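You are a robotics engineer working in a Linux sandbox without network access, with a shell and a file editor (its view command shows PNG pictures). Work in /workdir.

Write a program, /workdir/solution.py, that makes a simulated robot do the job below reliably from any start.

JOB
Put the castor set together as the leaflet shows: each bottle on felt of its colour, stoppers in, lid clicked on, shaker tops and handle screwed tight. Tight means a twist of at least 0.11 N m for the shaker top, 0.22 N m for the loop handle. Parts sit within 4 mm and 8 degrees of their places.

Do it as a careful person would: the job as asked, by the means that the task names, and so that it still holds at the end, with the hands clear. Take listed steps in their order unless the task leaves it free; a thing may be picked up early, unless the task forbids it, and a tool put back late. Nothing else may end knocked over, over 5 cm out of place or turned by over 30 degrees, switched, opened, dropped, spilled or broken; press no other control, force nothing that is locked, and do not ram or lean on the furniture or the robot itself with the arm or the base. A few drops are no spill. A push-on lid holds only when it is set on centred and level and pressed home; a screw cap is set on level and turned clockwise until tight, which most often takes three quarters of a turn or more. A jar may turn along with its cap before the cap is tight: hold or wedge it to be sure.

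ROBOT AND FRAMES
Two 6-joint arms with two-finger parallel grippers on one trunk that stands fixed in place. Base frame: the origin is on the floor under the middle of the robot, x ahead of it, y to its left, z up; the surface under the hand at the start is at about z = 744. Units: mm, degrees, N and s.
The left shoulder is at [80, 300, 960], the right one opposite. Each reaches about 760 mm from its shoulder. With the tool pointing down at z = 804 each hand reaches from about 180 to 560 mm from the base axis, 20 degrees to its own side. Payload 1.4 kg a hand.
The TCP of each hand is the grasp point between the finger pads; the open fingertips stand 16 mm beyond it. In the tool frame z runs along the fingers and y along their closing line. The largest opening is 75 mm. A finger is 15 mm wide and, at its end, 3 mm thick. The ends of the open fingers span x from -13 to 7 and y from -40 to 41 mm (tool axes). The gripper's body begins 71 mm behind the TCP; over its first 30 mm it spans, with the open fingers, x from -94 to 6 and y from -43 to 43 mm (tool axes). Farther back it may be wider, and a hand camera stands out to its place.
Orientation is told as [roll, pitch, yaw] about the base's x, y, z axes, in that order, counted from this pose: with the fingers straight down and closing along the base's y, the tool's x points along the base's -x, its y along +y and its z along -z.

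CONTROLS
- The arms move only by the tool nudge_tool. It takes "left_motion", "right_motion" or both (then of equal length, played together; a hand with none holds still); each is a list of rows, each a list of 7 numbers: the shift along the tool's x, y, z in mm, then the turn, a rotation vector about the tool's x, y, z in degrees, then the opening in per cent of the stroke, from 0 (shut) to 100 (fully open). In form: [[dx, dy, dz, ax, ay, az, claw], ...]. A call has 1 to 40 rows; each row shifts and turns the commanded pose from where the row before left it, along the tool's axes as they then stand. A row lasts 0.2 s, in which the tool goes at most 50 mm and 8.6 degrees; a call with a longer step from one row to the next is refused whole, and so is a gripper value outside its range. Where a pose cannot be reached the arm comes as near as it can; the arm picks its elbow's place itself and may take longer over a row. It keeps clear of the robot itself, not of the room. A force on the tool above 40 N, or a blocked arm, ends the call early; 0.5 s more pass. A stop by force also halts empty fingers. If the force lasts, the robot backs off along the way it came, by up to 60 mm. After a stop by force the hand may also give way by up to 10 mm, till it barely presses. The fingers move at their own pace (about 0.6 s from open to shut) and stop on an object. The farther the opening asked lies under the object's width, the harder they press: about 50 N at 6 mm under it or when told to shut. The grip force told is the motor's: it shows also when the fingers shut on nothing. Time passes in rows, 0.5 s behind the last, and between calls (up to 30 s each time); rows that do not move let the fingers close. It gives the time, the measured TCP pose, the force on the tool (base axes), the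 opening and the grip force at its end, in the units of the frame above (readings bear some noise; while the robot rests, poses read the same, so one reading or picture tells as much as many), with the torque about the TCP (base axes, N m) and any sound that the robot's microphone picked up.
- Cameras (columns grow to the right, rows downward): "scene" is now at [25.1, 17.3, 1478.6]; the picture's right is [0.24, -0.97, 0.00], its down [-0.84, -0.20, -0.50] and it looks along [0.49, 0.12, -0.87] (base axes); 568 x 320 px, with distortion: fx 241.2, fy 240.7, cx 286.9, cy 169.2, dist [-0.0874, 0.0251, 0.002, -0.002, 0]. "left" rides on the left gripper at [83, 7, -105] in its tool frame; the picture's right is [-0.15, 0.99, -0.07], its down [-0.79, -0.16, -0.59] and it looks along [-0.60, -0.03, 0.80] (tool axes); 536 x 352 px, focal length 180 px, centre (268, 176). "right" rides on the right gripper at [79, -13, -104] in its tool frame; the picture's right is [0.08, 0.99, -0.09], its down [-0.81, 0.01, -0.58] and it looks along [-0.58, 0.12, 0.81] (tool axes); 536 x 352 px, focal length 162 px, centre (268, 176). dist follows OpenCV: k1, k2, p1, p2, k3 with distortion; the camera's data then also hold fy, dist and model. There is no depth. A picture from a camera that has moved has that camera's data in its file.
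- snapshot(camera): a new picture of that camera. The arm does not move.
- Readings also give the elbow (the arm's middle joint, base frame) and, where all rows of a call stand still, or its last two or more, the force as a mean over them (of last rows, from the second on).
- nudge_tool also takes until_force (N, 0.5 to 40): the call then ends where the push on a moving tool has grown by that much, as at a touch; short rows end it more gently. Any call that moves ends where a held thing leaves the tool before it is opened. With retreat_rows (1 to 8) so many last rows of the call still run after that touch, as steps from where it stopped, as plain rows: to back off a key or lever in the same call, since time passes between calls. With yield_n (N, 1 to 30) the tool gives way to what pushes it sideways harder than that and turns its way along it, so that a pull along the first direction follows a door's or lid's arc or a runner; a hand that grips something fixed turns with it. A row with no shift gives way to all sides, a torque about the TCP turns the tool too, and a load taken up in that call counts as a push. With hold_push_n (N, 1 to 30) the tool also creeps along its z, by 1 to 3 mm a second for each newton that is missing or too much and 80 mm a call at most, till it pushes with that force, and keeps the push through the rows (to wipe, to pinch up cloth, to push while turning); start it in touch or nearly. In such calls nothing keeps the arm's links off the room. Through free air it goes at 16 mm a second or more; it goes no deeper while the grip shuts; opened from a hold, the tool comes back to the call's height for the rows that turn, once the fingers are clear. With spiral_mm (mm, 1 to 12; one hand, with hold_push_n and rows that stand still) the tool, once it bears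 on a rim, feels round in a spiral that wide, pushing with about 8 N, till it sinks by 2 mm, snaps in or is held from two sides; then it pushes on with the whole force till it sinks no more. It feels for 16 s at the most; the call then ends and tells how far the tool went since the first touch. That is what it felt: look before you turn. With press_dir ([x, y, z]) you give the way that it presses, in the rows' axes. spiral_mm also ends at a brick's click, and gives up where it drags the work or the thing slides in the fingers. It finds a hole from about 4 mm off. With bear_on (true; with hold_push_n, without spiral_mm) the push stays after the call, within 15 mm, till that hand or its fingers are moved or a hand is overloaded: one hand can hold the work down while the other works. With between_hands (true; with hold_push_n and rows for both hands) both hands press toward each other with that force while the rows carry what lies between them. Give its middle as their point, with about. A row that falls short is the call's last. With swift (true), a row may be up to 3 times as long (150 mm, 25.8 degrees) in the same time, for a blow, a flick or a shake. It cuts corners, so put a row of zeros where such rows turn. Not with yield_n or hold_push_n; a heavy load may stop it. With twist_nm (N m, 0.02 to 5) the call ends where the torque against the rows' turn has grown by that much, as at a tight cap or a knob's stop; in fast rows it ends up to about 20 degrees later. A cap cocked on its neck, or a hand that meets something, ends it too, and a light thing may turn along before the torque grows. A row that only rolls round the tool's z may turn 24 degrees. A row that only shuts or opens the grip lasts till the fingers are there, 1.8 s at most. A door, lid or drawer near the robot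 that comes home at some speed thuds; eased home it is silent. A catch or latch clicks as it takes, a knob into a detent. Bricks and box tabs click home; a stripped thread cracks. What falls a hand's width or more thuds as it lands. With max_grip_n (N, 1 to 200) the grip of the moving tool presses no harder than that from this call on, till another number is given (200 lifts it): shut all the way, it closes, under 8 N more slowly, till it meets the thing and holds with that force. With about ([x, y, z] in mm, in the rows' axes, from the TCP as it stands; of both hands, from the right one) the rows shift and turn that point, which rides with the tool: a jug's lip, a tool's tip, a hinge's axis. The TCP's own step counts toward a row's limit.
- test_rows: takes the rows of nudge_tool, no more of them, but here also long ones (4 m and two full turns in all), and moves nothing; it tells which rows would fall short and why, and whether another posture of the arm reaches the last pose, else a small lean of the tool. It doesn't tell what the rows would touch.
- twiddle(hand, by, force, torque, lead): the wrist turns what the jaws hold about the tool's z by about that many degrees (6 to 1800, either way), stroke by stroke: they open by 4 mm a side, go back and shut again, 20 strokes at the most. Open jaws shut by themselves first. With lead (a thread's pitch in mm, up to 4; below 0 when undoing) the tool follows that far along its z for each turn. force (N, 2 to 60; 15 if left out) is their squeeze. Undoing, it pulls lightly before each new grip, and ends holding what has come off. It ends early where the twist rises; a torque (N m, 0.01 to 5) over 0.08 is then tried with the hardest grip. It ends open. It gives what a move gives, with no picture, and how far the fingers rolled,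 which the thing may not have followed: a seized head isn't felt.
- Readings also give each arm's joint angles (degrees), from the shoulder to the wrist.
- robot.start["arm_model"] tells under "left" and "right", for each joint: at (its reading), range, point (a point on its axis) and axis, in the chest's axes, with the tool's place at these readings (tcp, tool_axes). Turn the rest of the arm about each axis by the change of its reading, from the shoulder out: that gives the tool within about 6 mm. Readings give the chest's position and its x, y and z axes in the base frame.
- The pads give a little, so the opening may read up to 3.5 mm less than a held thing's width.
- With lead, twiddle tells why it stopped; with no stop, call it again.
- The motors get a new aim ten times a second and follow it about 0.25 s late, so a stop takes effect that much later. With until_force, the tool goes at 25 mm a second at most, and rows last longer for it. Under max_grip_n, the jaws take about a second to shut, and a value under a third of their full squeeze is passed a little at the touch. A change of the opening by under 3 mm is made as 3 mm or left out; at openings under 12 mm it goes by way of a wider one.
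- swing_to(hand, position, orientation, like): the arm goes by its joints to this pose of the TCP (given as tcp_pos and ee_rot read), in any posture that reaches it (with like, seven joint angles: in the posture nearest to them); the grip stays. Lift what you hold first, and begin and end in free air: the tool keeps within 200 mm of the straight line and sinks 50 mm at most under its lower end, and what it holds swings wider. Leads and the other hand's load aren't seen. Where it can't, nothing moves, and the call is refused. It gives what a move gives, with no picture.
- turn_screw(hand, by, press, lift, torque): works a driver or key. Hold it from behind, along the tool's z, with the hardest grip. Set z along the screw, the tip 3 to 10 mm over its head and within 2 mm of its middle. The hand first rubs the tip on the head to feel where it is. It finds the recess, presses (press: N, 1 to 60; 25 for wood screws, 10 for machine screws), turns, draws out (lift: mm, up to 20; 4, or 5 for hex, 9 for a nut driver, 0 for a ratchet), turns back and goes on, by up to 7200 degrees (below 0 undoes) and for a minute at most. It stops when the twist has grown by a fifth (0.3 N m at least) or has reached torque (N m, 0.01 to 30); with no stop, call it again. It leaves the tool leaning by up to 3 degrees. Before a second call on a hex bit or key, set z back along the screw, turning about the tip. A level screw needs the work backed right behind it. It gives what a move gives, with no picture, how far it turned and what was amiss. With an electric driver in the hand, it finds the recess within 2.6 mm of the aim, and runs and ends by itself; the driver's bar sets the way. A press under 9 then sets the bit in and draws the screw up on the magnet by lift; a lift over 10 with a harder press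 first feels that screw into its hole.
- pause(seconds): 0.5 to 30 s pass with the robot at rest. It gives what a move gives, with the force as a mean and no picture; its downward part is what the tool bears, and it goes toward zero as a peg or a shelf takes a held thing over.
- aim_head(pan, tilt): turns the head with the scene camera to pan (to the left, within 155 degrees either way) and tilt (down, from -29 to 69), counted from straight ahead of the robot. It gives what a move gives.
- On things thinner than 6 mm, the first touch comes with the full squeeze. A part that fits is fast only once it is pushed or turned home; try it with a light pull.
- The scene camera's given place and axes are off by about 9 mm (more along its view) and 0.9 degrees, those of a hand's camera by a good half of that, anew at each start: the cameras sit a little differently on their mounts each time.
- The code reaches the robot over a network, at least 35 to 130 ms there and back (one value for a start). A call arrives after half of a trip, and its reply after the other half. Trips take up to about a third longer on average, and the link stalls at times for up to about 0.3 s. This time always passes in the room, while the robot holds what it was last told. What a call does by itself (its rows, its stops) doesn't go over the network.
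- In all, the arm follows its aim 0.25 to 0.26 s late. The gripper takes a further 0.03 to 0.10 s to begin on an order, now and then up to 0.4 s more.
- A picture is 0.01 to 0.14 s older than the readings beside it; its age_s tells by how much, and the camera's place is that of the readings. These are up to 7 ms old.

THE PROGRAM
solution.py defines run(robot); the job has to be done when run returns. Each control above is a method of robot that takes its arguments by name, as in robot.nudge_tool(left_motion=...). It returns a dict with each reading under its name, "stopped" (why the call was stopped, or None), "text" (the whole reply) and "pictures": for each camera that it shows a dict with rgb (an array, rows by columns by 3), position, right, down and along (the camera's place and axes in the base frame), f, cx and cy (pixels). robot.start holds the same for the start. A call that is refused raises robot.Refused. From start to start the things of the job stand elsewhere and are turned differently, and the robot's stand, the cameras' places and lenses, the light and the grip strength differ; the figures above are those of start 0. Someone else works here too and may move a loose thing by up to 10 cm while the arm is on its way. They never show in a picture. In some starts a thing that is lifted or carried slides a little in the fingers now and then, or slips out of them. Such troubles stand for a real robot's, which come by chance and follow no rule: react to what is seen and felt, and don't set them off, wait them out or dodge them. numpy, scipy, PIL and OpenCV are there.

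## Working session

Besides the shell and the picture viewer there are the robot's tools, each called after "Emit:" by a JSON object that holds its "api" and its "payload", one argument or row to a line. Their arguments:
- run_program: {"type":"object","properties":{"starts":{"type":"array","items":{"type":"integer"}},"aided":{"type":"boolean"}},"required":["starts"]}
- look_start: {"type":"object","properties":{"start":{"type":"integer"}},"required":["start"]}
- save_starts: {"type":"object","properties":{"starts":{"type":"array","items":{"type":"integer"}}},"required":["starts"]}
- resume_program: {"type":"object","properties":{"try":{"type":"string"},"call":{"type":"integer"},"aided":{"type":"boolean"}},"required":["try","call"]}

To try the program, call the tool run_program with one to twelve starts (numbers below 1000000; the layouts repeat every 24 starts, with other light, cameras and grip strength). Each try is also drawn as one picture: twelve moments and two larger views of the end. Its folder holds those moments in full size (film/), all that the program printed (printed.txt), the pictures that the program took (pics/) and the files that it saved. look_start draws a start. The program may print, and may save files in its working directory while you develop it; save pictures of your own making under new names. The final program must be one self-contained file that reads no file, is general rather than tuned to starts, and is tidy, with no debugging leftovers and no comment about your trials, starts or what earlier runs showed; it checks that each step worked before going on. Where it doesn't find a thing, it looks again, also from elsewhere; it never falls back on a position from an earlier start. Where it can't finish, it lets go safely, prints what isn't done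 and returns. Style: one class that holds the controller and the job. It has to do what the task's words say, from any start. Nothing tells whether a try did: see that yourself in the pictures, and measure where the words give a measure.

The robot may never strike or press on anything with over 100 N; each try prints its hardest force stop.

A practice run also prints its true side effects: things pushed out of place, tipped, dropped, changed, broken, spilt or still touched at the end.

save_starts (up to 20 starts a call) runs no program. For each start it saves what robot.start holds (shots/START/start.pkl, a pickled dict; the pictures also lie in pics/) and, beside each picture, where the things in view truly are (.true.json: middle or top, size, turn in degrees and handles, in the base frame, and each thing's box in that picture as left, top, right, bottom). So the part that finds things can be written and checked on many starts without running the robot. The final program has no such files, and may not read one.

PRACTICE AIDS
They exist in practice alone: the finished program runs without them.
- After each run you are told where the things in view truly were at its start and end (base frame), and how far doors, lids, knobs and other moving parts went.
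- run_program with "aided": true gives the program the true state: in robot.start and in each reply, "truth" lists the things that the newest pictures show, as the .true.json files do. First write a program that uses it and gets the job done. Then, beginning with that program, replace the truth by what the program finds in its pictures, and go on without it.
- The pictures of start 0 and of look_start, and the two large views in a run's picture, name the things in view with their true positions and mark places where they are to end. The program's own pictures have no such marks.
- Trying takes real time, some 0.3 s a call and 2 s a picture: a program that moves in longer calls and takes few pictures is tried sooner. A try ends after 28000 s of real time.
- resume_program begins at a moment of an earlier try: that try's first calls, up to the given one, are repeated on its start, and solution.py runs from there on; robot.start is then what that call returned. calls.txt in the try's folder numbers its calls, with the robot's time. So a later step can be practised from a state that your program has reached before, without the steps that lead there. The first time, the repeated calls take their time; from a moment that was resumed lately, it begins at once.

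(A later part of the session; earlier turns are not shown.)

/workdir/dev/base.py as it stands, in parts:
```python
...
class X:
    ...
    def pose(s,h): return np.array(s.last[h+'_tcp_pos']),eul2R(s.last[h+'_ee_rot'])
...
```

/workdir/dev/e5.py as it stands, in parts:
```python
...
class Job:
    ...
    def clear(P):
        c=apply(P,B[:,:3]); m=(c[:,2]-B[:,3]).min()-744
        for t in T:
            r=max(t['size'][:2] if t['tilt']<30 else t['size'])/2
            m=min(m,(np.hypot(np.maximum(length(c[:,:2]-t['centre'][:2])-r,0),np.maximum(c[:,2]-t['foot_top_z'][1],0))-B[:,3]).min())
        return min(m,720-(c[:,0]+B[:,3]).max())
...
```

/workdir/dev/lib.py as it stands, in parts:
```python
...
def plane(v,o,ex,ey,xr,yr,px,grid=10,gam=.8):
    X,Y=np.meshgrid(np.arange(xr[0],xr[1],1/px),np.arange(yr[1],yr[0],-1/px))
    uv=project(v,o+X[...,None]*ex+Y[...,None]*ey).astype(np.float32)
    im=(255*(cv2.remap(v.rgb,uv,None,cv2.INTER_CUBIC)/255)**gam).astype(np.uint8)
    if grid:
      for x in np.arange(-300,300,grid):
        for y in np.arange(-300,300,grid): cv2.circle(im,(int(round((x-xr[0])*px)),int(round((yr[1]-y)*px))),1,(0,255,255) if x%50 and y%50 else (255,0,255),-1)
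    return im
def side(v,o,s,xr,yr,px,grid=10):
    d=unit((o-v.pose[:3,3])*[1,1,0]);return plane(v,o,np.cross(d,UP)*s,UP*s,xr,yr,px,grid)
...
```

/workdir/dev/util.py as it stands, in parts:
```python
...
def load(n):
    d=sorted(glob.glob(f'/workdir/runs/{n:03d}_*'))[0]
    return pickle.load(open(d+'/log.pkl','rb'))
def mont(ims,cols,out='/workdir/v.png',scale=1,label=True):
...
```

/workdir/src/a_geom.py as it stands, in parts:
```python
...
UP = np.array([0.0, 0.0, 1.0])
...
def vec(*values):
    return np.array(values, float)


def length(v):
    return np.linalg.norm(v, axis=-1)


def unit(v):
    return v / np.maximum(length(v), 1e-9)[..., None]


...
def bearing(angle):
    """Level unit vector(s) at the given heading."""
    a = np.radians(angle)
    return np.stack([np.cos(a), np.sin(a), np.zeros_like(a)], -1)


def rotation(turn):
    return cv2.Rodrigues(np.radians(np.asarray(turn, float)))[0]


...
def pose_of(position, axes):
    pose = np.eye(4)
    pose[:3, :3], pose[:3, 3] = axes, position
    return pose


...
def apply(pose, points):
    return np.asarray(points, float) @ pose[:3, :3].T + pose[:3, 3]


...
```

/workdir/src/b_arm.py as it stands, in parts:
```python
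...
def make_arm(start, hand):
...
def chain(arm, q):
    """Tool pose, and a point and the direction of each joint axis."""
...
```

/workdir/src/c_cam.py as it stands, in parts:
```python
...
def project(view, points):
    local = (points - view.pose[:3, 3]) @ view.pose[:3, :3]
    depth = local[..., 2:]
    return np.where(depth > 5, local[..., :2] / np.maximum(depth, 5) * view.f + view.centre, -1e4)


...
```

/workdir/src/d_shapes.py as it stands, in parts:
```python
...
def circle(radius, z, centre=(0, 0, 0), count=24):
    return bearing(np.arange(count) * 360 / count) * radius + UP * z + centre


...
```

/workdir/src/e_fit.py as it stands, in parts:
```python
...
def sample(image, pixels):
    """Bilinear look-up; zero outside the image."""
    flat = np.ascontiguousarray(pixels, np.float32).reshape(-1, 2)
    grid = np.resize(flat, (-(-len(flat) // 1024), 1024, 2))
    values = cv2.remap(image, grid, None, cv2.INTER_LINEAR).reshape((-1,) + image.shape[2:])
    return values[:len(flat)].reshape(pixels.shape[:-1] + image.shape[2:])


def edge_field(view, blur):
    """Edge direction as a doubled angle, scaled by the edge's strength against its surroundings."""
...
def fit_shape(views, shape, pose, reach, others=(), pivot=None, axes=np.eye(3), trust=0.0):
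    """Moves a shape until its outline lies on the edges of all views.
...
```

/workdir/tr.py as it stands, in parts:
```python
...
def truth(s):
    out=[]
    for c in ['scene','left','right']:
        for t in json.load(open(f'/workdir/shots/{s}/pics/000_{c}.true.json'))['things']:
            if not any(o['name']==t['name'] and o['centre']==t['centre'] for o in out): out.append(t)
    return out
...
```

```bash
cd /workdir && cat dev/e5.py dev/lib.py dev/util.py dev/a8.py tr.py
```

```text
import pickle
def hand_balls():
    B=[(0,s*42,z,10) for s in (1,-1) for z in (8,-10)]+[(-15,s*52,-35,22) for s in (1,-1)]+[(x,y,z,28) for x in (-15,-45,-75) for y in (-55,0,55) for z in (-70,-100)]+[(85,0,-112,30),(50,0,-115,20),(20,0,-115,20),(-44,0,-150,50),(-44,0,-210,60)]
    return np.array(B,float)
class Job:
    def __init__(s,robot):
        s.robot=robot; s.arms={h:make_arm(robot.start,h) for h in HANDS}; s.views=[]
        for a in s.arms.values(): a.cmd=chain(a,a.aim)[0]
    def send(s,a,qs,still=0,claw=100):
        rows=[]
        for q in qs:
            T=chain(a,q)[0]; D=inverse(a.cmd)@T; n=int(max(length(D[:3,3])/45,length(turn_of(D[:3,:3]))/8))+1; T0=a.cmd
            for i in range(n):
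                N=blend(T0,T,(i+1)/n); D=inverse(a.cmd)@N; rows.append([*map(float,D[:3,3]),*map(float,turn_of(D[:3,:3])),claw]); a.cmd=N
            a.aim=q
        rows+=[[0]*6+[claw]]*still
        for i in range(0,len(rows),40):
            r=s.robot.nudge_tool(**{a.hand+'_motion':rows[i:i+40]})
            if r['stopped'] or 'reach' in r['text']: print('!!',r['text'])
        for b in s.arms.values(): b.motors=read_motors(b,r); b.opening=r[b.hand+'_grip_width']
        return r
    def jgo(s,a,q,still=4,claw=100):
        q=q-(link_angles(a,q,np.zeros(6))-q); q0=a.motors; m=int(np.abs(q-q0).max()/7)+1; ff=np.sign(q-q0)*FRICTION
        s.send(a,[q0+(q-q0)*(i+1)/m+ff for i in range(m)],still,claw)
    def look(s,a,tag):
        c=a.hand if a else 'scene'; v=make_view(s.robot.snapshot(camera=c)['pictures'][c],a); v.tag=tag
        v.clear=np.ones(v.rgb.shape[:2],np.uint8)
        v.state={h:(b.motors.copy(),b.aim.copy(),b.opening) for h,b in s.arms.items()}
        if a:
            for P in [[[x,sg*y,z] for x,y,z in [(7,36,18),(-13,36,18),(7,42,18),(7,36,-70),(7,70,-70),(-70,36,-70),(-70,70,-70)]] for sg in (1,-1)]+[list(itertools.product((7,-94),(-50,50),(-68,-130)))]:
                cv2.fillConvexPoly(v.clear,cv2.convexHull(project(v,apply(v.tool,P)).astype(np.int32)),0)
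        s.views.append(v); return v
def run(robot):
    s=Job(robot); rng=np.random.default_rng(1); T=robot.start['truth']; T=T['things'] if isinstance(T,dict) else T
    park=lambda a:s.jgo(a,solve_joints(a,pose_of([200,520*SIDE[a.hand],1000],tool_axes(55*SIDE[a.hand],0)),a.home),0)
    for a in s.arms.values(): park(a)
    s.look(None,'cal')
    for h,a in s.arms.items():
        n=0; sg=SIDE[h]
        while n<22:
            P=pose_of([rng.uniform(330,520),sg*rng.uniform(-50,350),rng.uniform(910,1000)],tool_axes(-sg*25+rng.uniform(-65,65),rng.uniform(-20,35),rng.uniform(-25,25)))
            q=solve_joints(a,P,a.home,6)
            if q is None: continue
            s.jgo(a,q); s.look(a,'cal'); n+=1
        park(a)
    W,n=calibrate(list(s.arms.values()),s.views); print(n)
    for a in s.arms.values(): print(a.cal.round(2))
    B=hand_balls()
    def clear(P):
        c=apply(P,B[:,:3]); m=(c[:,2]-B[:,3]).min()-744
        for t in T:
            r=max(t['size'][:2] if t['tilt']<30 else t['size'])/2
            m=min(m,(np.hypot(np.maximum(length(c[:,:2]-t['centre'][:2])-r,0),np.maximum(c[:,2]-t['foot_top_z'][1],0))-B[:,3]).min())
        return min(m,720-(c[:,0]+B[:,3]).max())
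    for h,a in s.arms.items():
        for t in T:
            c=np.array(t['centre']); 
            if (c[1]>100)!=(h=='left') or t['name'].startswith(('yellow',)): continue
            n=0
            for k in range(3000):
                R=tool_axes(rng.uniform(-90,90),rng.uniform(20,45) if n<3 and k<2000 else rng.uniform(-20,10))
                P=pose_of(c-R@[rng.uniform(0,40),rng.uniform(-15,15),rng.uniform(15,40)+k/20],R)
                if clear(P)<12: continue
                Ps=[shifted(P,UP*(940-P[2,3])*f) for f in (1,.6,.3,0)]; qs=[solve_joints(a,p,a.home,6) for p in Ps]
                if any(q is None for q in qs): continue
                for q in qs: s.jgo(a,q,0 if q is not qs[-1] else 4)
                s.look(a,t['name'])
                for q in qs[2::-1]: s.jgo(a,q,0)
                n+=1
                if n==4: break
        park(a)
    L,R=s.arms['left'],s.arms['right']
    s.jgo(L,solve_joints(L,pose_of([380,110,1020],tool_axes(-70,50)),L.home))
    for az,tl,cl in ((0,0,100),(90,0,100),(-70,0,100),(-70,0,0),(90,50,100),(90,50,40),(0,0,0),(0,0,15),(0,0,30),(0,0,50),(0,0,70)):
        q=solve_joints(R,pose_of([400,-90,930],tool_axes(az+20,tl)),R.home)
        if q is not None: s.jgo(R,q,4,cl); s.look(L,'hand'); s.look(R,'claw')
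    pickle.dump((s.arms,s.views,T),open('log.pkl','wb'))
    r=robot.swing_to(hand='right',position=[400,-200,950],orientation=[0,0,0]); print(r['text'])
    R.cmd=pose_of([400,-200,950],TOOL_DOWN); q=solve_joints(R,R.cmd,R.home)
    for d in (3,-3,3): s.send(R,[q+d],4); print((R.aim-R.motors).round(2))
    print(robot.test_rows(right_motion=[[0,0,5,0,0,0,100]])['text'])
from util import *
import time,os
for f in sorted(glob.glob('/workdir/src/[a-y]_*.py')): exec(compile(open(f).read(),f,'exec'))
np.set_printoptions(suppress=True,linewidth=200,precision=2)
def plane(v,o,ex,ey,xr,yr,px,grid=10,gam=.8):
    X,Y=np.meshgrid(np.arange(xr[0],xr[1],1/px),np.arange(yr[1],yr[0],-1/px))
    uv=project(v,o+X[...,None]*ex+Y[...,None]*ey).astype(np.float32)
    im=(255*(cv2.remap(v.rgb,uv,None,cv2.INTER_CUBIC)/255)**gam).astype(np.uint8)
    if grid:
      for x in np.arange(-300,300,grid):
        for y in np.arange(-300,300,grid): cv2.circle(im,(int(round((x-xr[0])*px)),int(round((yr[1]-y)*px))),1,(0,255,255) if x%50 and y%50 else (255,0,255),-1)
    return im
def side(v,o,s,xr,yr,px,grid=10):
    d=unit((o-v.pose[:3,3])*[1,1,0]);return plane(v,o,np.cross(d,UP)*s,UP*s,xr,yr,px,grid)
def overlay(v,items,size=300,pad=12,others=()):
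    P=[project(v,outline(v,sh,po,[h for t in others for h in hulls_of(v,t.shape.pieces,t.pose)])[0]) for sh,po in items]
    A=np.vstack(P)
    if len(A)==0: return np.zeros((size,size,3),np.uint8)
    c=(A.max(0)+A.min(0))/2;k=size/(np.ptp(A,axis=0).max()+2*pad)
    sg=-1 if v.arm else 1
    im=cv2.warpAffine(v.rgb,np.c_[np.eye(2)*k*sg,size/2-sg*k*c],(size,size),flags=cv2.INTER_CUBIC);im=(255*(im/255)**.8).astype(np.uint8)
    for p,col in zip(P,[(0,255,255),(255,0,255),(255,255,0),(0,255,0)]*5):
        u=np.clip(np.round((p-c)*k*sg+size/2).astype(int),0,size-2);im[u[:,1],u[:,0]]=col;im[u[:,1],u[:,0]+1]=col
    return im
import pickle,cv2,numpy as np,glob,sys
sys.path.insert(0,'/workdir/dev')
def load(n):
    d=sorted(glob.glob(f'/workdir/runs/{n:03d}_*'))[0]
    return pickle.load(open(d+'/log.pkl','rb'))
def mont(ims,cols,out='/workdir/v.png',scale=1,label=True):
    h=max(i.shape[0] for i in ims);w=max(i.shape[1] for i in ims)
    o=[]
    for k,i in enumerate(ims):
        c=np.zeros((h,w,3),np.uint8);c[:i.shape[0],:i.shape[1]]=i if i.ndim==3 else i[...,None]
        if scale!=1:c=cv2.resize(c,None,fx=scale,fy=scale,interpolation=cv2.INTER_CUBIC if scale>1 else cv2.INTER_AREA)
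        if label: cv2.putText(c,str(k if label is True else label[k]),(3,14),0,0.5,(255,255,0),1)
        o.append(c)
    while len(o)%cols:o.append(o[0]*0)
    cv2.imwrite(out,np.vstack([np.hstack(o[r:r+cols]) for r in range(0,len(o),cols)])[...,::-1])
def scat(sets,xr,yr,title='',W=300,H=220,gx=.5,gy=.5):
    im=np.full((H,W,3),255,np.uint8)
    f=lambda x,y:(int((x-xr[0])/(xr[1]-xr[0])*W),int(H-(y-yr[0])/(yr[1]-yr[0])*H))
    for x in np.arange(np.ceil(xr[0]/gx)*gx,xr[1],gx): cv2.line(im,f(x,yr[0]),f(x,yr[1]),(90,)*3 if abs(x)<1e-6 else (215,)*3)
    for y in np.arange(np.ceil(yr[0]/gy)*gy,yr[1],gy): cv2.line(im,f(xr[0],y),f(xr[1],y),(90,)*3 if abs(y)<1e-6 else (215,)*3)
    for (xs,ys),c in zip(sets,[(255,0,0),(0,0,255),(255,150,0),(0,170,0),(0,0,0),(200,0,200)]*9):
        for x,y in zip(xs,ys): cv2.circle(im,f(x,y),2,c,-1)
    cv2.rectangle(im,(0,0),(W-1,H-1),(0,0,0));cv2.putText(im,title,(3,14),0,.45,(0,0,0));return im
from lib import *
arms,V,T=load(10);s=194/180
for v in V: v.edges={};v.clear=v.clear.astype(np.float32)
for h in HANDS:
    Vh=[v for v in V if v.arm is arms[h] and v.tag not in('hand','claw')];o=arms[OTHER[h]].cal.copy()
    calibrate(list(arms.values()),Vh);arms[OTHER[h]].cal=o;print(arms[h].cal)
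for v in V: place_view(v)
SH={'red vinegar bottle':turned_shape([(19,0),(19,58),(10.3,86),(10.3,104)],[(6.5,104)]),
'green pepper shaker':turned_shape([(19,0),(19,60),(12,72),(12,90)],[(8.5,90)]),
'blue mustard jar':turned_shape([(19,0),(19,60),(15,65),(15,82)],[(12,82)]),
'glass stopper':turned_shape([(5.5,0),(6,15),(9.5,16),(9.5,19),(7,22),(11,30),(10,37),(4,44)]),
'shaker top':turned_shape([(16,0),(16,12),(14.5,17),(11,21),(6,23)]),
'mustard lid':turned_shape([(19,0),(19,10),(16,16),(9,20),(3,22),(6,27),(2,33)])}
SH['yellow oil bottle']=SH['red vinegar bottle'];SH['white salt shaker']=SH['green pepper shaker']
ims=[];res=[]
for h in HANDS:
    A=[];B=[]
    for t in T:
        if t['name'] not in SH: continue
        o=vec(*t['centre'][:2],744);vs=[v for v in V if v.arm is arms[h] and v.tag not in('hand','claw') and length(v.pose[:3,3]-o)<330 and sample(v.clear,project(v,o[None]+UP*30))[0]>.5]
        if len(vs)<4: continue
        t0=time.time();P=pose_of(o,np.eye(3)*s)
        f=fit_shape([v for v in vs if v.tag!=t['name']],SH[t['name']],P,[28,28,12]);f=fit_shape(vs,SH[t['name']],f.pose,[4,4,4])
        print(h,t['name'],len(vs),o,f.pose[:3,3]-o,round(f.score,2),'%.1f'%(time.time()-t0));A.append(f.pose[:3,3]);B.append(o);res.append((h,t['name'],f.pose,vs))
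        ims+=[overlay(v,[(SH[t['name']],f.pose)]) for v in vs if v.tag==t['name']][:2]
    A=np.array(A);B=np.array(B);r=Rotation.align_vectors(B-B.mean(0),A-A.mean(0))[0];print(r.as_rotvec(degrees=True),'base',r.apply(arms[h].points[0]-A.mean(0))+B.mean(0)-arms[h].points[0]);print((r.apply(A-A.mean(0))+B.mean(0)-B).T)
mont(ims[:24],6);pickle.dump((arms,V,T,res),open('v10.pkl','wb'))
import json,glob,pickle,numpy as np
def truth(s):
    out=[]
    for c in ['scene','left','right']:
        for t in json.load(open(f'/workdir/shots/{s}/pics/000_{c}.true.json'))['things']:
            if not any(o['name']==t['name'] and o['centre']==t['centre'] for o in out): out.append(t)
    return out
if __name__=='__main__':
  names=['castor stand','bottle frame','loop handle','stopper holder','glass stopper']
  for n in names:
    print(n)
    for s in range(28 if n!='loop handle' else 40):
        print(s,' | '.join(f"{list(map(int,t['centre']))} {list(map(int,t['size']))} y{t['yaw']:.0f} t{t['tilt']} {list(map(int,t['foot_top_z']))}" for t in truth(s) if t['name']==n).replace(', ',','))
```

View /workdir/start0/pics/000_scene.png

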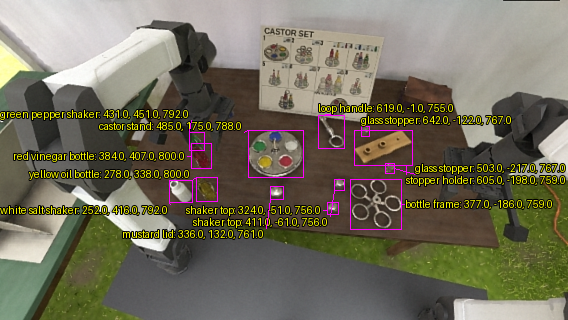

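```bash
cd /workdir && cat dev/a9.py dev/a10.py; python3 -c "
from tr import *
for t in truth(0): print(t)
"; ls runs/010_start0 runs/010_start0/film
```

```text
from lib import *
arms,V,T,res=pickle.load(open('v10.pkl','rb'));s=194/180
for a in arms.values(): a.cal=np.r_[a.cal,np.zeros(6)]
V=[v for v in V if v.rgb.mean()>50]
t=time.time();calibrate(list(arms.values()),[v for v in V if v.tag not in ('claw',)]);print(time.time()-t,V[0].slack)
for a in arms.values(): print(a.cal[:6],a.cal[18:])
for v in V: place_view(v)
exec('SH'+open('a8.py').read().split('\nSH',1)[1].split('ims=')[0])
A=[];B=[]
for h,n,P,vs in res:
    t=min([t for t in T if t['name']==n],key=lambda t:length(P[:3,3]-t['centre']));o=vec(*t['centre'][:2],744)
    f=fit_shape(vs,SH[n],pose_of(o,np.eye(3)*s),[9,9,9]);print(h,n,f.pose[:3,3]-o);A.append(f.pose[:3,3]);B.append(o)
A=np.array(A);B=np.array(B);r=Rotation.align_vectors(B-B.mean(0),A-A.mean(0))[0];print(r.as_rotvec(degrees=True),(r.apply(A-A.mean(0))+B.mean(0)-B).std(0))
G=pose_of(B.mean(0)-r.apply(A.mean(0)),r.as_matrix())
for a in arms.values():
    N=G@arm_base(a);a.cal[BASE_TURN]=turn_of(N[:3,:3]);a.cal[BASE_SHIFT]=apply(N,a.points[0])-a.points[0]
for v in V: place_view(v);v.edges={}
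pickle.dump((arms,V,T),open('v10b.pkl','wb'))
ims=[]
o=vec(485,175,744)
for v in [v for v in V if v.tag=='castor stand'][:3]: ims.append(side(v,o,s,(-100,100),(-35,95),3))
vs=sorted(V[1:],key=lambda v:length(v.pose[:3,3]-o-UP*170)+500*(sample(v.clear,project(v,o+circle(90,10))).min()<.5))
for v in vs[:2]: ims.append(plane(v,o+UP*12*s,bearing(105)*s,bearing(195)*s,(-100,100),(-45,85),3))
o=vec(377,-186,744)
vs=sorted(V[1:],key=lambda v:length(v.pose[:3,3]-o-UP*150)+500*(sample(v.clear,project(v,o+circle(70,10))).min()<.5))
for v in vs[:1]: ims.append(plane(v,o+UP*8*s,bearing(10)*s,bearing(100)*s,(-100,100),(-45,85),3))
for v in [v for v in V if v.tag=='bottle frame'][:3]: ims.append(side(v,o,s,(-75,75),(-48,50),4))
mont(ims,3)
mont([cv2.rotate(v.rgb,cv2.ROTATE_180)[60:] for v in V if v.tag=='hand'][:6]+[cv2.rotate(v.rgb,cv2.ROTATE_180)[60:] for v in V if v.tag=='loop handle'][:3],3,'/workdir/v2.png')
from lib import *
arms,V,T=pickle.load(open('v10b.pkl','rb'));s=194/180
ims=[]
o=vec(619,-1,755)
vs=sorted(V[1:],key=lambda v:length(v.pose[:3,3]-o)/unit(v.pose[:3,3]-o)[2]**.8+500*(sample(v.clear,project(v,o+circle(60,0))).min()<.5))
for v in vs[:2]: ims.append(plane(v,o,bearing(-143)*s,bearing(-53)*s,(-75,75),(-33,33),5.9,5))
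mont(ims,2,'/workdir/v2.png');ims=[]
R=arms['right']
for k,v in enumerate([v for v in V if v.tag=='hand']):
    m,aim,op=v.state['right'];P=arm_base(R)@chain(R,link_angles(R,m,aim-m))[0];c=apply(inverse(P),v.pose[:3,3]);print(k,op,c)
    if k in (0,1,2,3,4,5): ims.append(plane(v,P[:3,3],P[:3,0 if abs(c[1])>abs(c[0]) else 1],-P[:3,2],(-110,110),(-25,190),2,10,.5))
for v in [[v for v in V if v.tag=='hand'][0],[v for v in V if v.tag=='claw'][0]]:
    P=v.tool
    for sg in (1,-1): ims.append(plane(v,apply(P,[0,sg*37.5,0]),P[:3,0],-P[:3,2],(-90,20),(-25,82),4,10,.45))
v=[v for v in V if v.tag=='hand'][0]
mont(ims[:2]+ims[3:4]+ims[5:],4)
a=cv2.imread('/workdir/v.png');b=cv2.imread('/workdir/v2.png');cv2.imwrite('/workdir/v.png',np.vstack([a,b[:,:a.shape[1]]]))
{'name': 'castor stand', 'centre': [485.0, 175.0, 788.0], 'size': [194.0, 194.0, 89.0], 'yaw': 105.0, 'tilt': 0, 'foot_top_z': [744.0, 833.0], 'box': [248, 130, 303, 177]}
{'name': 'bottle frame', 'centre': [377.0, -186.0, 759.0], 'size': [162.0, 159.0, 30.0], 'yaw': 10.0, 'tilt': 0, 'foot_top_z': [744.0, 774.0], 'box': [350, 179, 401, 229]}
{'name': 'red vinegar bottle', 'centre': [384.0, 407.0, 800.0], 'size': [41.0, 41.0, 112.0], 'yaw': 62.0, 'tilt': 0, 'foot_top_z': [744.0, 856.0], 'box': [191, 143, 211, 168]}
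{'name': 'yellow oil bottle', 'centre': [278.0, 338.0, 800.0], 'size': [41.0, 41.0, 112.0], 'yaw': -9.0, 'tilt': 0, 'foot_top_z': [744.0, 856.0], 'box': [196, 177, 217, 201]}
{'name': 'green pepper shaker', 'centre': [431.0, 451.0, 792.0], 'size': [41.0, 41.0, 97.0], 'yaw': 131.0, 'tilt': 0, 'foot_top_z': [744.0, 841.0], 'box': [189, 132, 204, 150]}
{'name': 'white salt shaker', 'centre': [252.0, 416.0, 792.0], 'size': [41.0, 41.0, 97.0], 'yaw': 66.0, 'tilt': 0, 'foot_top_z': [744.0, 841.0], 'box': [169, 180, 192, 202]}
{'name': 'blue mustard jar', 'centre': [616.0, 405.0, 788.0], 'size': [41.0, 41.0, 88.0], 'yaw': -3.0, 'tilt': 0, 'foot_top_z': [744.0, 832.0]}
{'name': 'glass stopper', 'centre': [642.0, -122.0, 767.0], 'size': [24.0, 23.0, 47.0], 'yaw': 47.0, 'tilt': 0, 'foot_top_z': [744.0, 791.0], 'box': [361, 126, 369, 136]}
{'name': 'glass stopper', 'centre': [503.0, -217.0, 767.0], 'size': [24.0, 23.0, 47.0], 'yaw': -47.0, 'tilt': 0, 'foot_top_z': [744.0, 791.0], 'box': [385, 163, 394, 173]}
{'name': 'shaker top', 'centre': [411.0, -61.0, 756.0], 'size': [34.0, 34.0, 25.0], 'yaw': 122.0, 'tilt': 0, 'foot_top_z': [744.0, 769.0], 'box': [334, 179, 344, 190]}
{'name': 'shaker top', 'centre': [324.0, -51.0, 756.0], 'size': [34.0, 34.0, 25.0], 'yaw': -51.0, 'tilt': 0, 'foot_top_z': [744.0, 769.0], 'box': [327, 202, 338, 214]}
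{'name': 'mustard lid', 'centre': [336.0, 132.0, 761.0], 'size': [41.0, 41.0, 36.0], 'yaw': -24.0, 'tilt': 0, 'foot_top_z': [744.0, 779.0], 'box': [270, 186, 283, 199]}
{'name': 'loop handle', 'centre': [619.0, -1.0, 755.0], 'size': [57.0, 26.0, 149.0], 'yaw': -53.0, 'tilt': 92, 'foot_top_z': [739.0, 770.0], 'box': [318, 115, 344, 148]}
{'name': 'stopper holder', 'centre': [605.0, -198.0, 759.0], 'size': [215.0, 65.0, 30.0], 'yaw': -52.0, 'tilt': 0, 'foot_top_z': [744.0, 774.0], 'box': [354, 130, 412, 165]}
runs/010_start0:
calls.txt
film
film.png
log.pkl
pics
printed.txt
solution.py

runs/010_start0/film:
00_0s.png
01_30s.png
02_65s.png
03_90s.png
04_121s.png
05_161s.png
06_229s.png
07_286s.png
08_359s.png
09_445s.png
10_578s.png
11_706s.png
```

```bash
cd /workdir/dev && export OPENBLAS_NUM_THREADS=1 && cat > a11.py <<'E'
from lib import *
arms,V,T=pickle.load(open('v10b.pkl','rb'));s=194/180
ims=[]
o=vec(485,175,744)
for v in [v for v in V if v.tag=='castor stand'][:2]: ims.append(side(v,o,s,(-100,100),(-35,95),3,0))
o=vec(377,-186,744)
for v in [v for v in V if v.tag=='bottle frame'][:2]: ims.append(side(v,o,s,(-75,75),(-48,50),4,0))
o=vec(619,-1,755)
for v in [v for v in V if v.tag=='loop handle'][:2]: ims.append(plane(v,o,-v.pose[:3,0],v.pose[:3,1],(-75,75),(-48,50),4,0))
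mont(ims,2)
E
python3 a11.py
```

```text
(no output)
```

View /workdir/v.png

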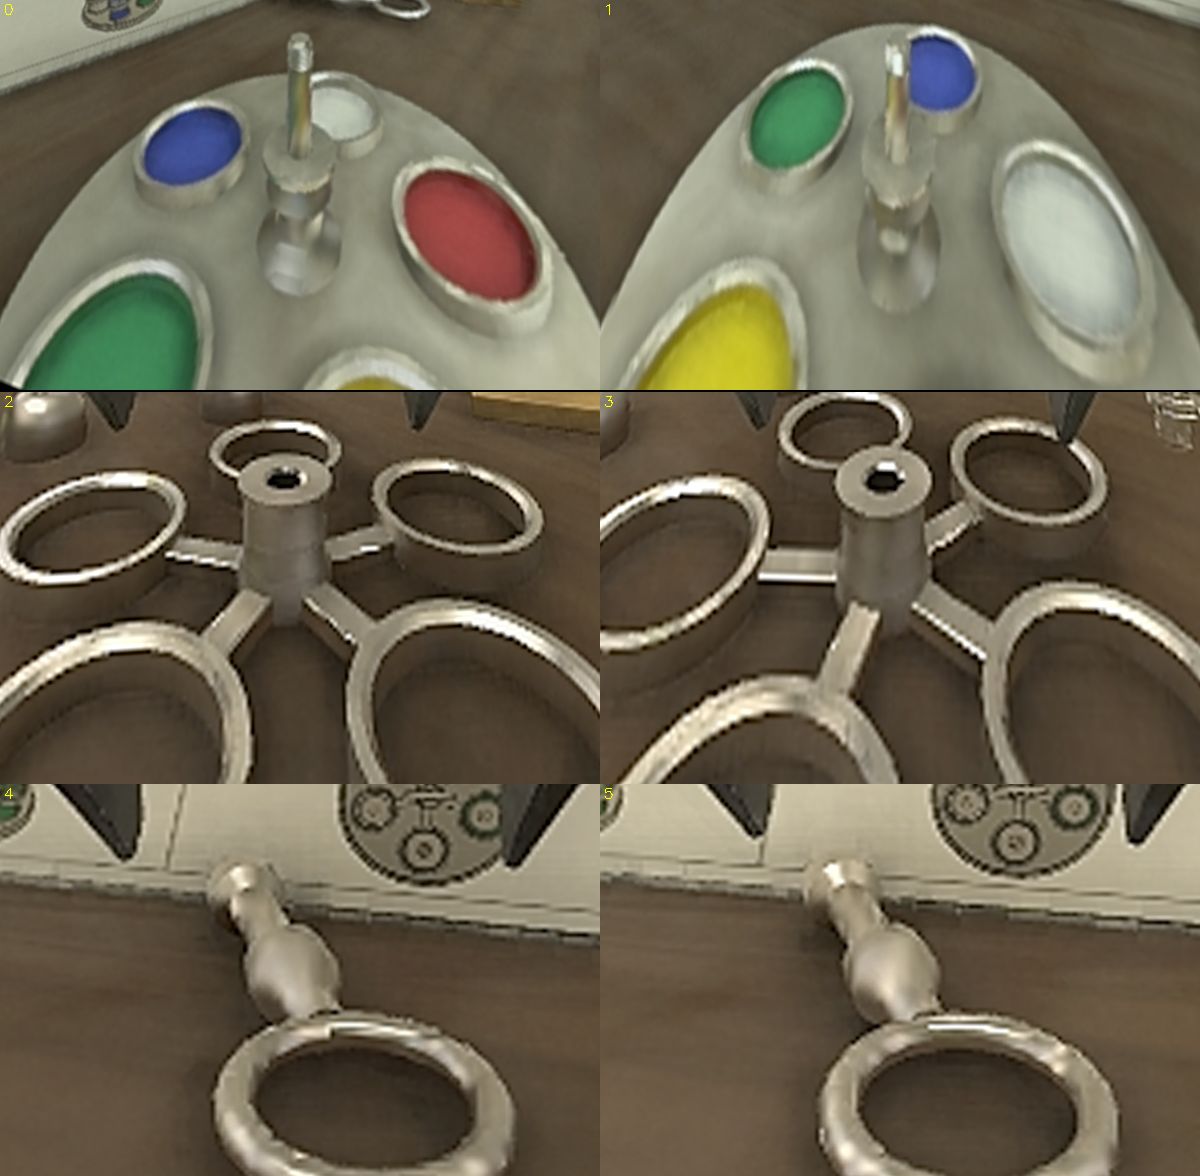

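```bash
cd /workdir/dev && export OPENBLAS_NUM_THREADS=1 && cat > a12.py <<'E'
from lib import *
arms,V,T=pickle.load(open('v10b.pkl','rb'));s=194/180
V=[v for v in V if v.arm and v.tag not in('hand','claw')]
def circmap(poses,rr,zr,dmax=260,px=8,step=.25):
    R,Z=np.meshgrid(np.arange(*rr,step),np.arange(zr[1],zr[0],-step));tot=np.zeros(R.shape);cnt=0;sil=np.zeros(R.shape+(2,));ns=0
    for P in poses:
      for v in V:
        c=apply(P,[0,0,np.mean(zr)])
        if length(v.pose[:3,3]-c)>dmax or sample(v.clear,project(v,c[None]))[0]<.5: continue
        E=edge_field(v,.7)*v.clear[...,None]
        for a in np.arange(0,360,15):
            p=R[...,None]*bearing(a)+Z[...,None]*UP;u=project(v,apply(P,p));t=unit(project(v,apply(P,p+bearing(a+90)*.1))-u)
            f=sample(E,u);tot+=-(f[...,0]*(t[...,0]**2-t[...,1]**2)+f[...,1]*2*t[...,0]*t[...,1]);cnt+=1
    m=tot/cnt
    pk=(ndimage.maximum_filter(m,9)==m)&(m>.6*m.max())
    print([(float(R[i]),float(Z[i]),round(m[i],2)) for i in zip(*np.nonzero(pk))],cnt//24)
    im=cv2.applyColorMap(np.clip(m/m.max()*255,0,255).astype(np.uint8),cv2.COLORMAP_INFERNO)[...,::-1]
    im=cv2.resize(im,None,fx=px*step,fy=px*step).copy()
    for x in range(0,200,5):
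        for z in range(-10,200,5): cv2.circle(im,(int((x-rr[0])*px),int((zr[1]-z)*px)),1,(0,255,255) if x%10 or z%10 else (0,255,0),-1)
    return im
if __name__=='__main__':
  seats=lambda r,z,R=56:[circle(r,z,bearing(-18+72*k)*R,48) for k in range(5)]
  o=vec(485,175,744);vs=[v for v in V if length(v.pose[:3,3]-o)<300]
  f=fit_shape(vs,Record(solids=[],lines=seats(20.5,14)),pose_of(o,rotation(UP*105)*s),[3,3,4,0,0,4,3]);print(f.step,f.score)
  P=pose_of(vec(*f.pose[:2,3],744),rotation(UP*(105+f.step[5]))*s);Rr=56*(1+f.step[6]/100)
  ims=[circmap([P],(0,20),(0,90)),circmap([P],(70,100),(-5,25),350),circmap([P@pose_of(bearing(-18+72*k)*Rr,np.eye(3)) for k in range(5)],(10,30),(0,30))]
  o=vec(377,-186,744);vs=[v for v in V if length(v.pose[:3,3]-o)<300]
  f=fit_shape(vs,Record(solids=[],lines=seats(21,8)+seats(24,8)),pose_of(o,rotation(UP*10)*s),[9,9,4,0,0,36,3]);print(f.step,f.score)
  P=pose_of(vec(*f.pose[:2,3],744),rotation(UP*(10+f.step[5]))*s);Rr=56*(1+f.step[6]/100)
  ims+=[circmap([P],(0,20),(-5,40)),circmap([P@pose_of(bearing(-18+72*k)*Rr,np.eye(3)) for k in range(5)],(10,30),(-5,25))]
  mont(ims,5)
E
time python3 a12.py
```

```text
[ 0.41  0.71  6.53  0.    0.    0.36 -1.63] 0.47727076831501203
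[(3.25, 83.0, np.float64(0.19)), (12.0, 46.0, np.float64(0.18)), (12.75, 44.25, np.float64(0.17)), (2.5, 44.0, np.float64(0.2)), (14.0, 14.75, np.float64(0.27))] 6
[(84.75, 15.25, np.float64(0.47)), (90.25, 6.0, np.float64(0.39))] 19
[(21.0, 23.0, np.float64(0.45)), (19.5, 20.75, np.float64(0.57))] 27
[-1.43  5.01 -0.26  0.    0.   -0.25 -1.93] 0.5026914597900557
[(12.0, 26.75, np.float64(0.54)), (4.5, 26.0, np.float64(0.57))] 15
[(24.25, 8.75, np.float64(0.56)), (20.25, 7.25, np.float64(0.57))] 62
real	0m8.320s
user	0m8.041s
sys	0m0.276s
```

View /workdir/v.png

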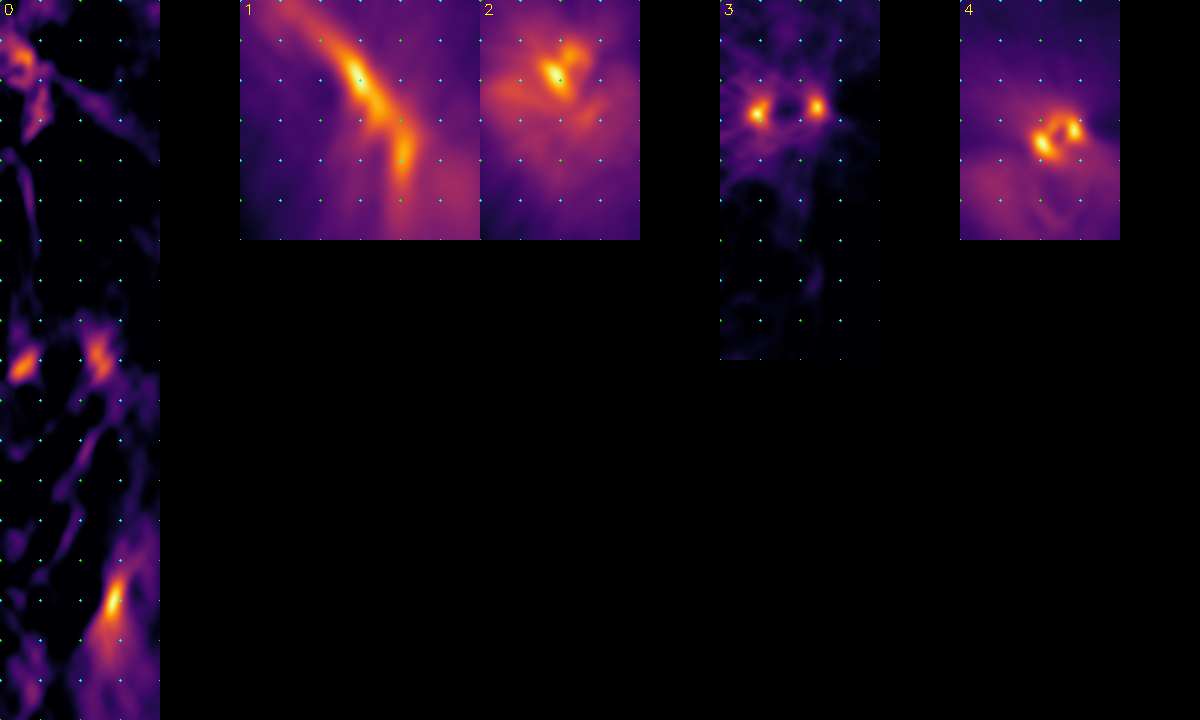

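```bash
cd /workdir/dev && export OPENBLAS_NUM_THREADS=1 && cat > a13.py <<'E'
from lib import *
sys.path.insert(0,'/workdir');from tr import truth
st=pickle.load(open('/workdir/shots/0/start.pkl','rb'))
a=make_arm(st,'left')
T,p,ax=chain(a,vec(0,0,90,0,90,0));print(T.round(3));print(p);print(ax.round(4));print(a.limits.T)
ims=[]
col={'red':(255,0,0),'yel':(220,200,0),'gre':(0,170,0),'whi':(255,255,255),'blu':(60,60,255),'cas':(200,200,200),'bot':(150,150,255),'gla':(0,255,255),'sha':(255,0,255),'mus':(255,150,200),'loo':(255,128,0),'sto':(160,110,50),'lea':(255,255,150),'old':(120,60,30)}
names=set()
for s in range(24):
    im=np.full((260,300,3),40,np.uint8);k=.21
    f=lambda p:(int(165-p[1]*k),int(255-p[0]*k))
    for sg in (1,-1):
        for r in (475,650): cv2.circle(im,f((60,300*sg)),int(r*k),(80,80,80))
    for t in truth(s):
        names.add(t['name']);c=col.get(t['name'][:3],(0,0,0));sz=t['size'];o=np.array(t['centre'])
        if t['name'][:3] in('loo','sto','lea','old') or t['name'][:3] not in col:
            w=(sz[0],sz[2] if t['tilt']>60 else sz[1])
            if t['name'][:3]=='lea' and s<4: print(t)
            cv2.fillConvexPoly(im,np.array([f(o+bearing(t['yaw'])*w[0]/2*i+bearing(t['yaw']+90)*w[1]/2*j) for i,j in((1,1),(1,-1),(-1,-1),(-1,1))]),c)
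        else: cv2.circle(im,f(o),int(sz[0]/2*k+.5),c,-1)
        if s==1 and t['name'][:3] in ('old',) or s==1 and 'glazed' in t['name']: print(t)
    ims.append(im)
print(names)
mont(ims,6)
E
python3 a13.py
```

```text
[[  -0.     -0.      1.    565.47]
 [  -0.      1.      0.    300.08]
 [  -1.     -0.     -0.   1240.03]
 [   0.      0.      0.      1.  ]]
[[  60.2   300.1   919.2 ]
 [  80.2   300.03  960.1 ]
 [  80.23  300.09 1224.09]
 [ 325.22  300.14 1284.04]
 [ 399.26  300.1  1323.55]
 [ 434.53  300.08 1284.06]]
[[ 0.  0. -1.]
 [-0.  1.  0.]
 [-0.  1. -0.]
 [-0.  1. -0.]
 [ 0.  0.  1.]
 [-1. -0.  0.]]
[[-148.  -88.    2.  -88.    2. -118.]
 [ 173.  118.  175.   88.  178.  118.]]
{'leaflet', 'yellow oil bottle', 'stopper holder', 'loop handle', 'green pepper shaker', 'glass stopper', 'red vinegar bottle', 'mustard lid', 'shaker top', 'castor stand', 'white salt shaker', 'bottle frame', 'blue mustard jar'}
```

View /workdir/v.png

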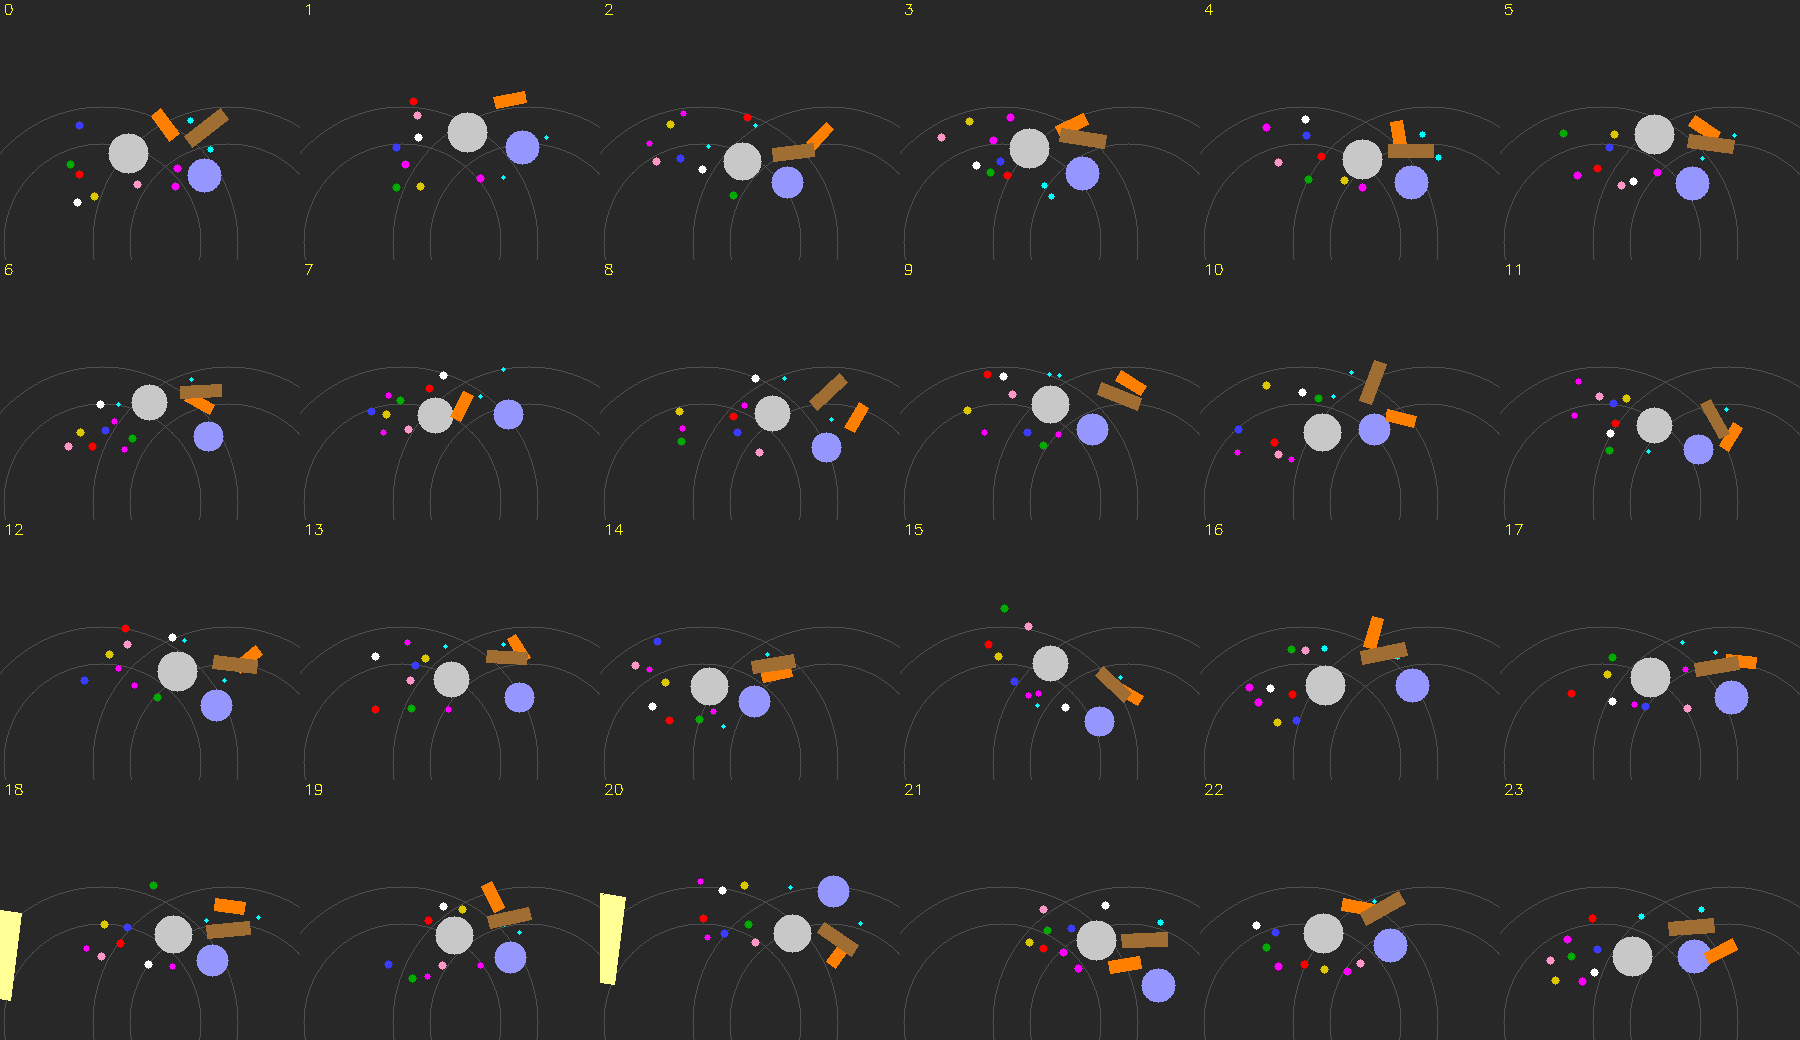

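```bash
cd /workdir/dev && export OPENBLAS_NUM_THREADS=1 && python3 -c "
from lib import *
mont([cv2.imread(f'/workdir/shots/{s}/pics/000_scene.png')[:270,100:500,::-1] for s in range(24)],6,'/workdir/v2.png',scale=.8)
import json
print(json.load(open('/workdir/shots/0/pics/000_scene.true.json')).keys())
sys.path.insert(0,'/workdir');from tr import truth
for s in range(40):
  for t in truth(s):
    if t['name']=='leaflet': print(s,t)
" | cut -c1-220 | head -8
```

```text
dict_keys(['time_s', 'things'])
18 {'name': 'leaflet', 'centre': [383.0, 806.0, 868.0], 'size': [420.0, 193.0, 265.0], 'yaw': 173.0, 'tilt': 0, 'foot_top_z': [735.0, 1001.0], 'box': [-13, 65, 101, 207]}
20 {'name': 'leaflet', 'centre': [460.0, 785.0, 869.0], 'size': [420.0, 193.0, 265.0], 'yaw': 173.0, 'tilt': 0, 'foot_top_z': [736.0, 1002.0], 'box': [-16, 118, 105, 273]}
```

View /workdir/v2.png

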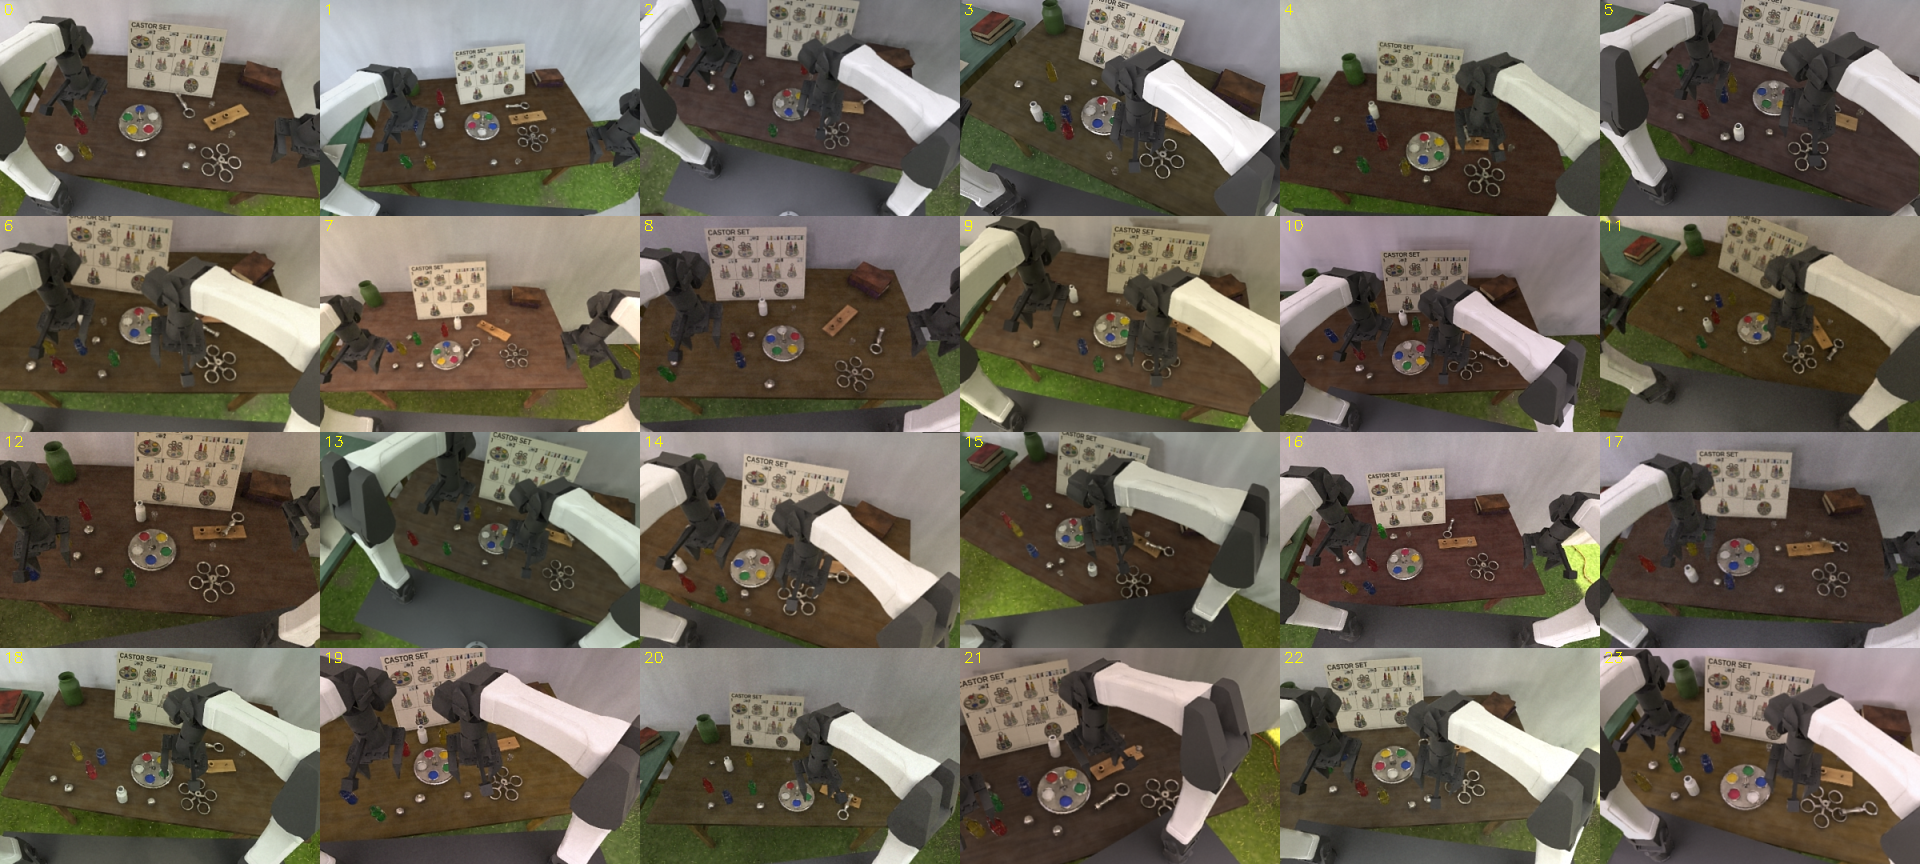

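```bash
cd /workdir/dev && export OPENBLAS_NUM_THREADS=1 && python3 -c "
from lib import *
mont([cv2.imread(f'/workdir/shots/{s}/pics/000_scene.png')[:,:,::-1] for s in (18,20)],2,'/workdir/v2.png')
"
```

```text
(no output)
```

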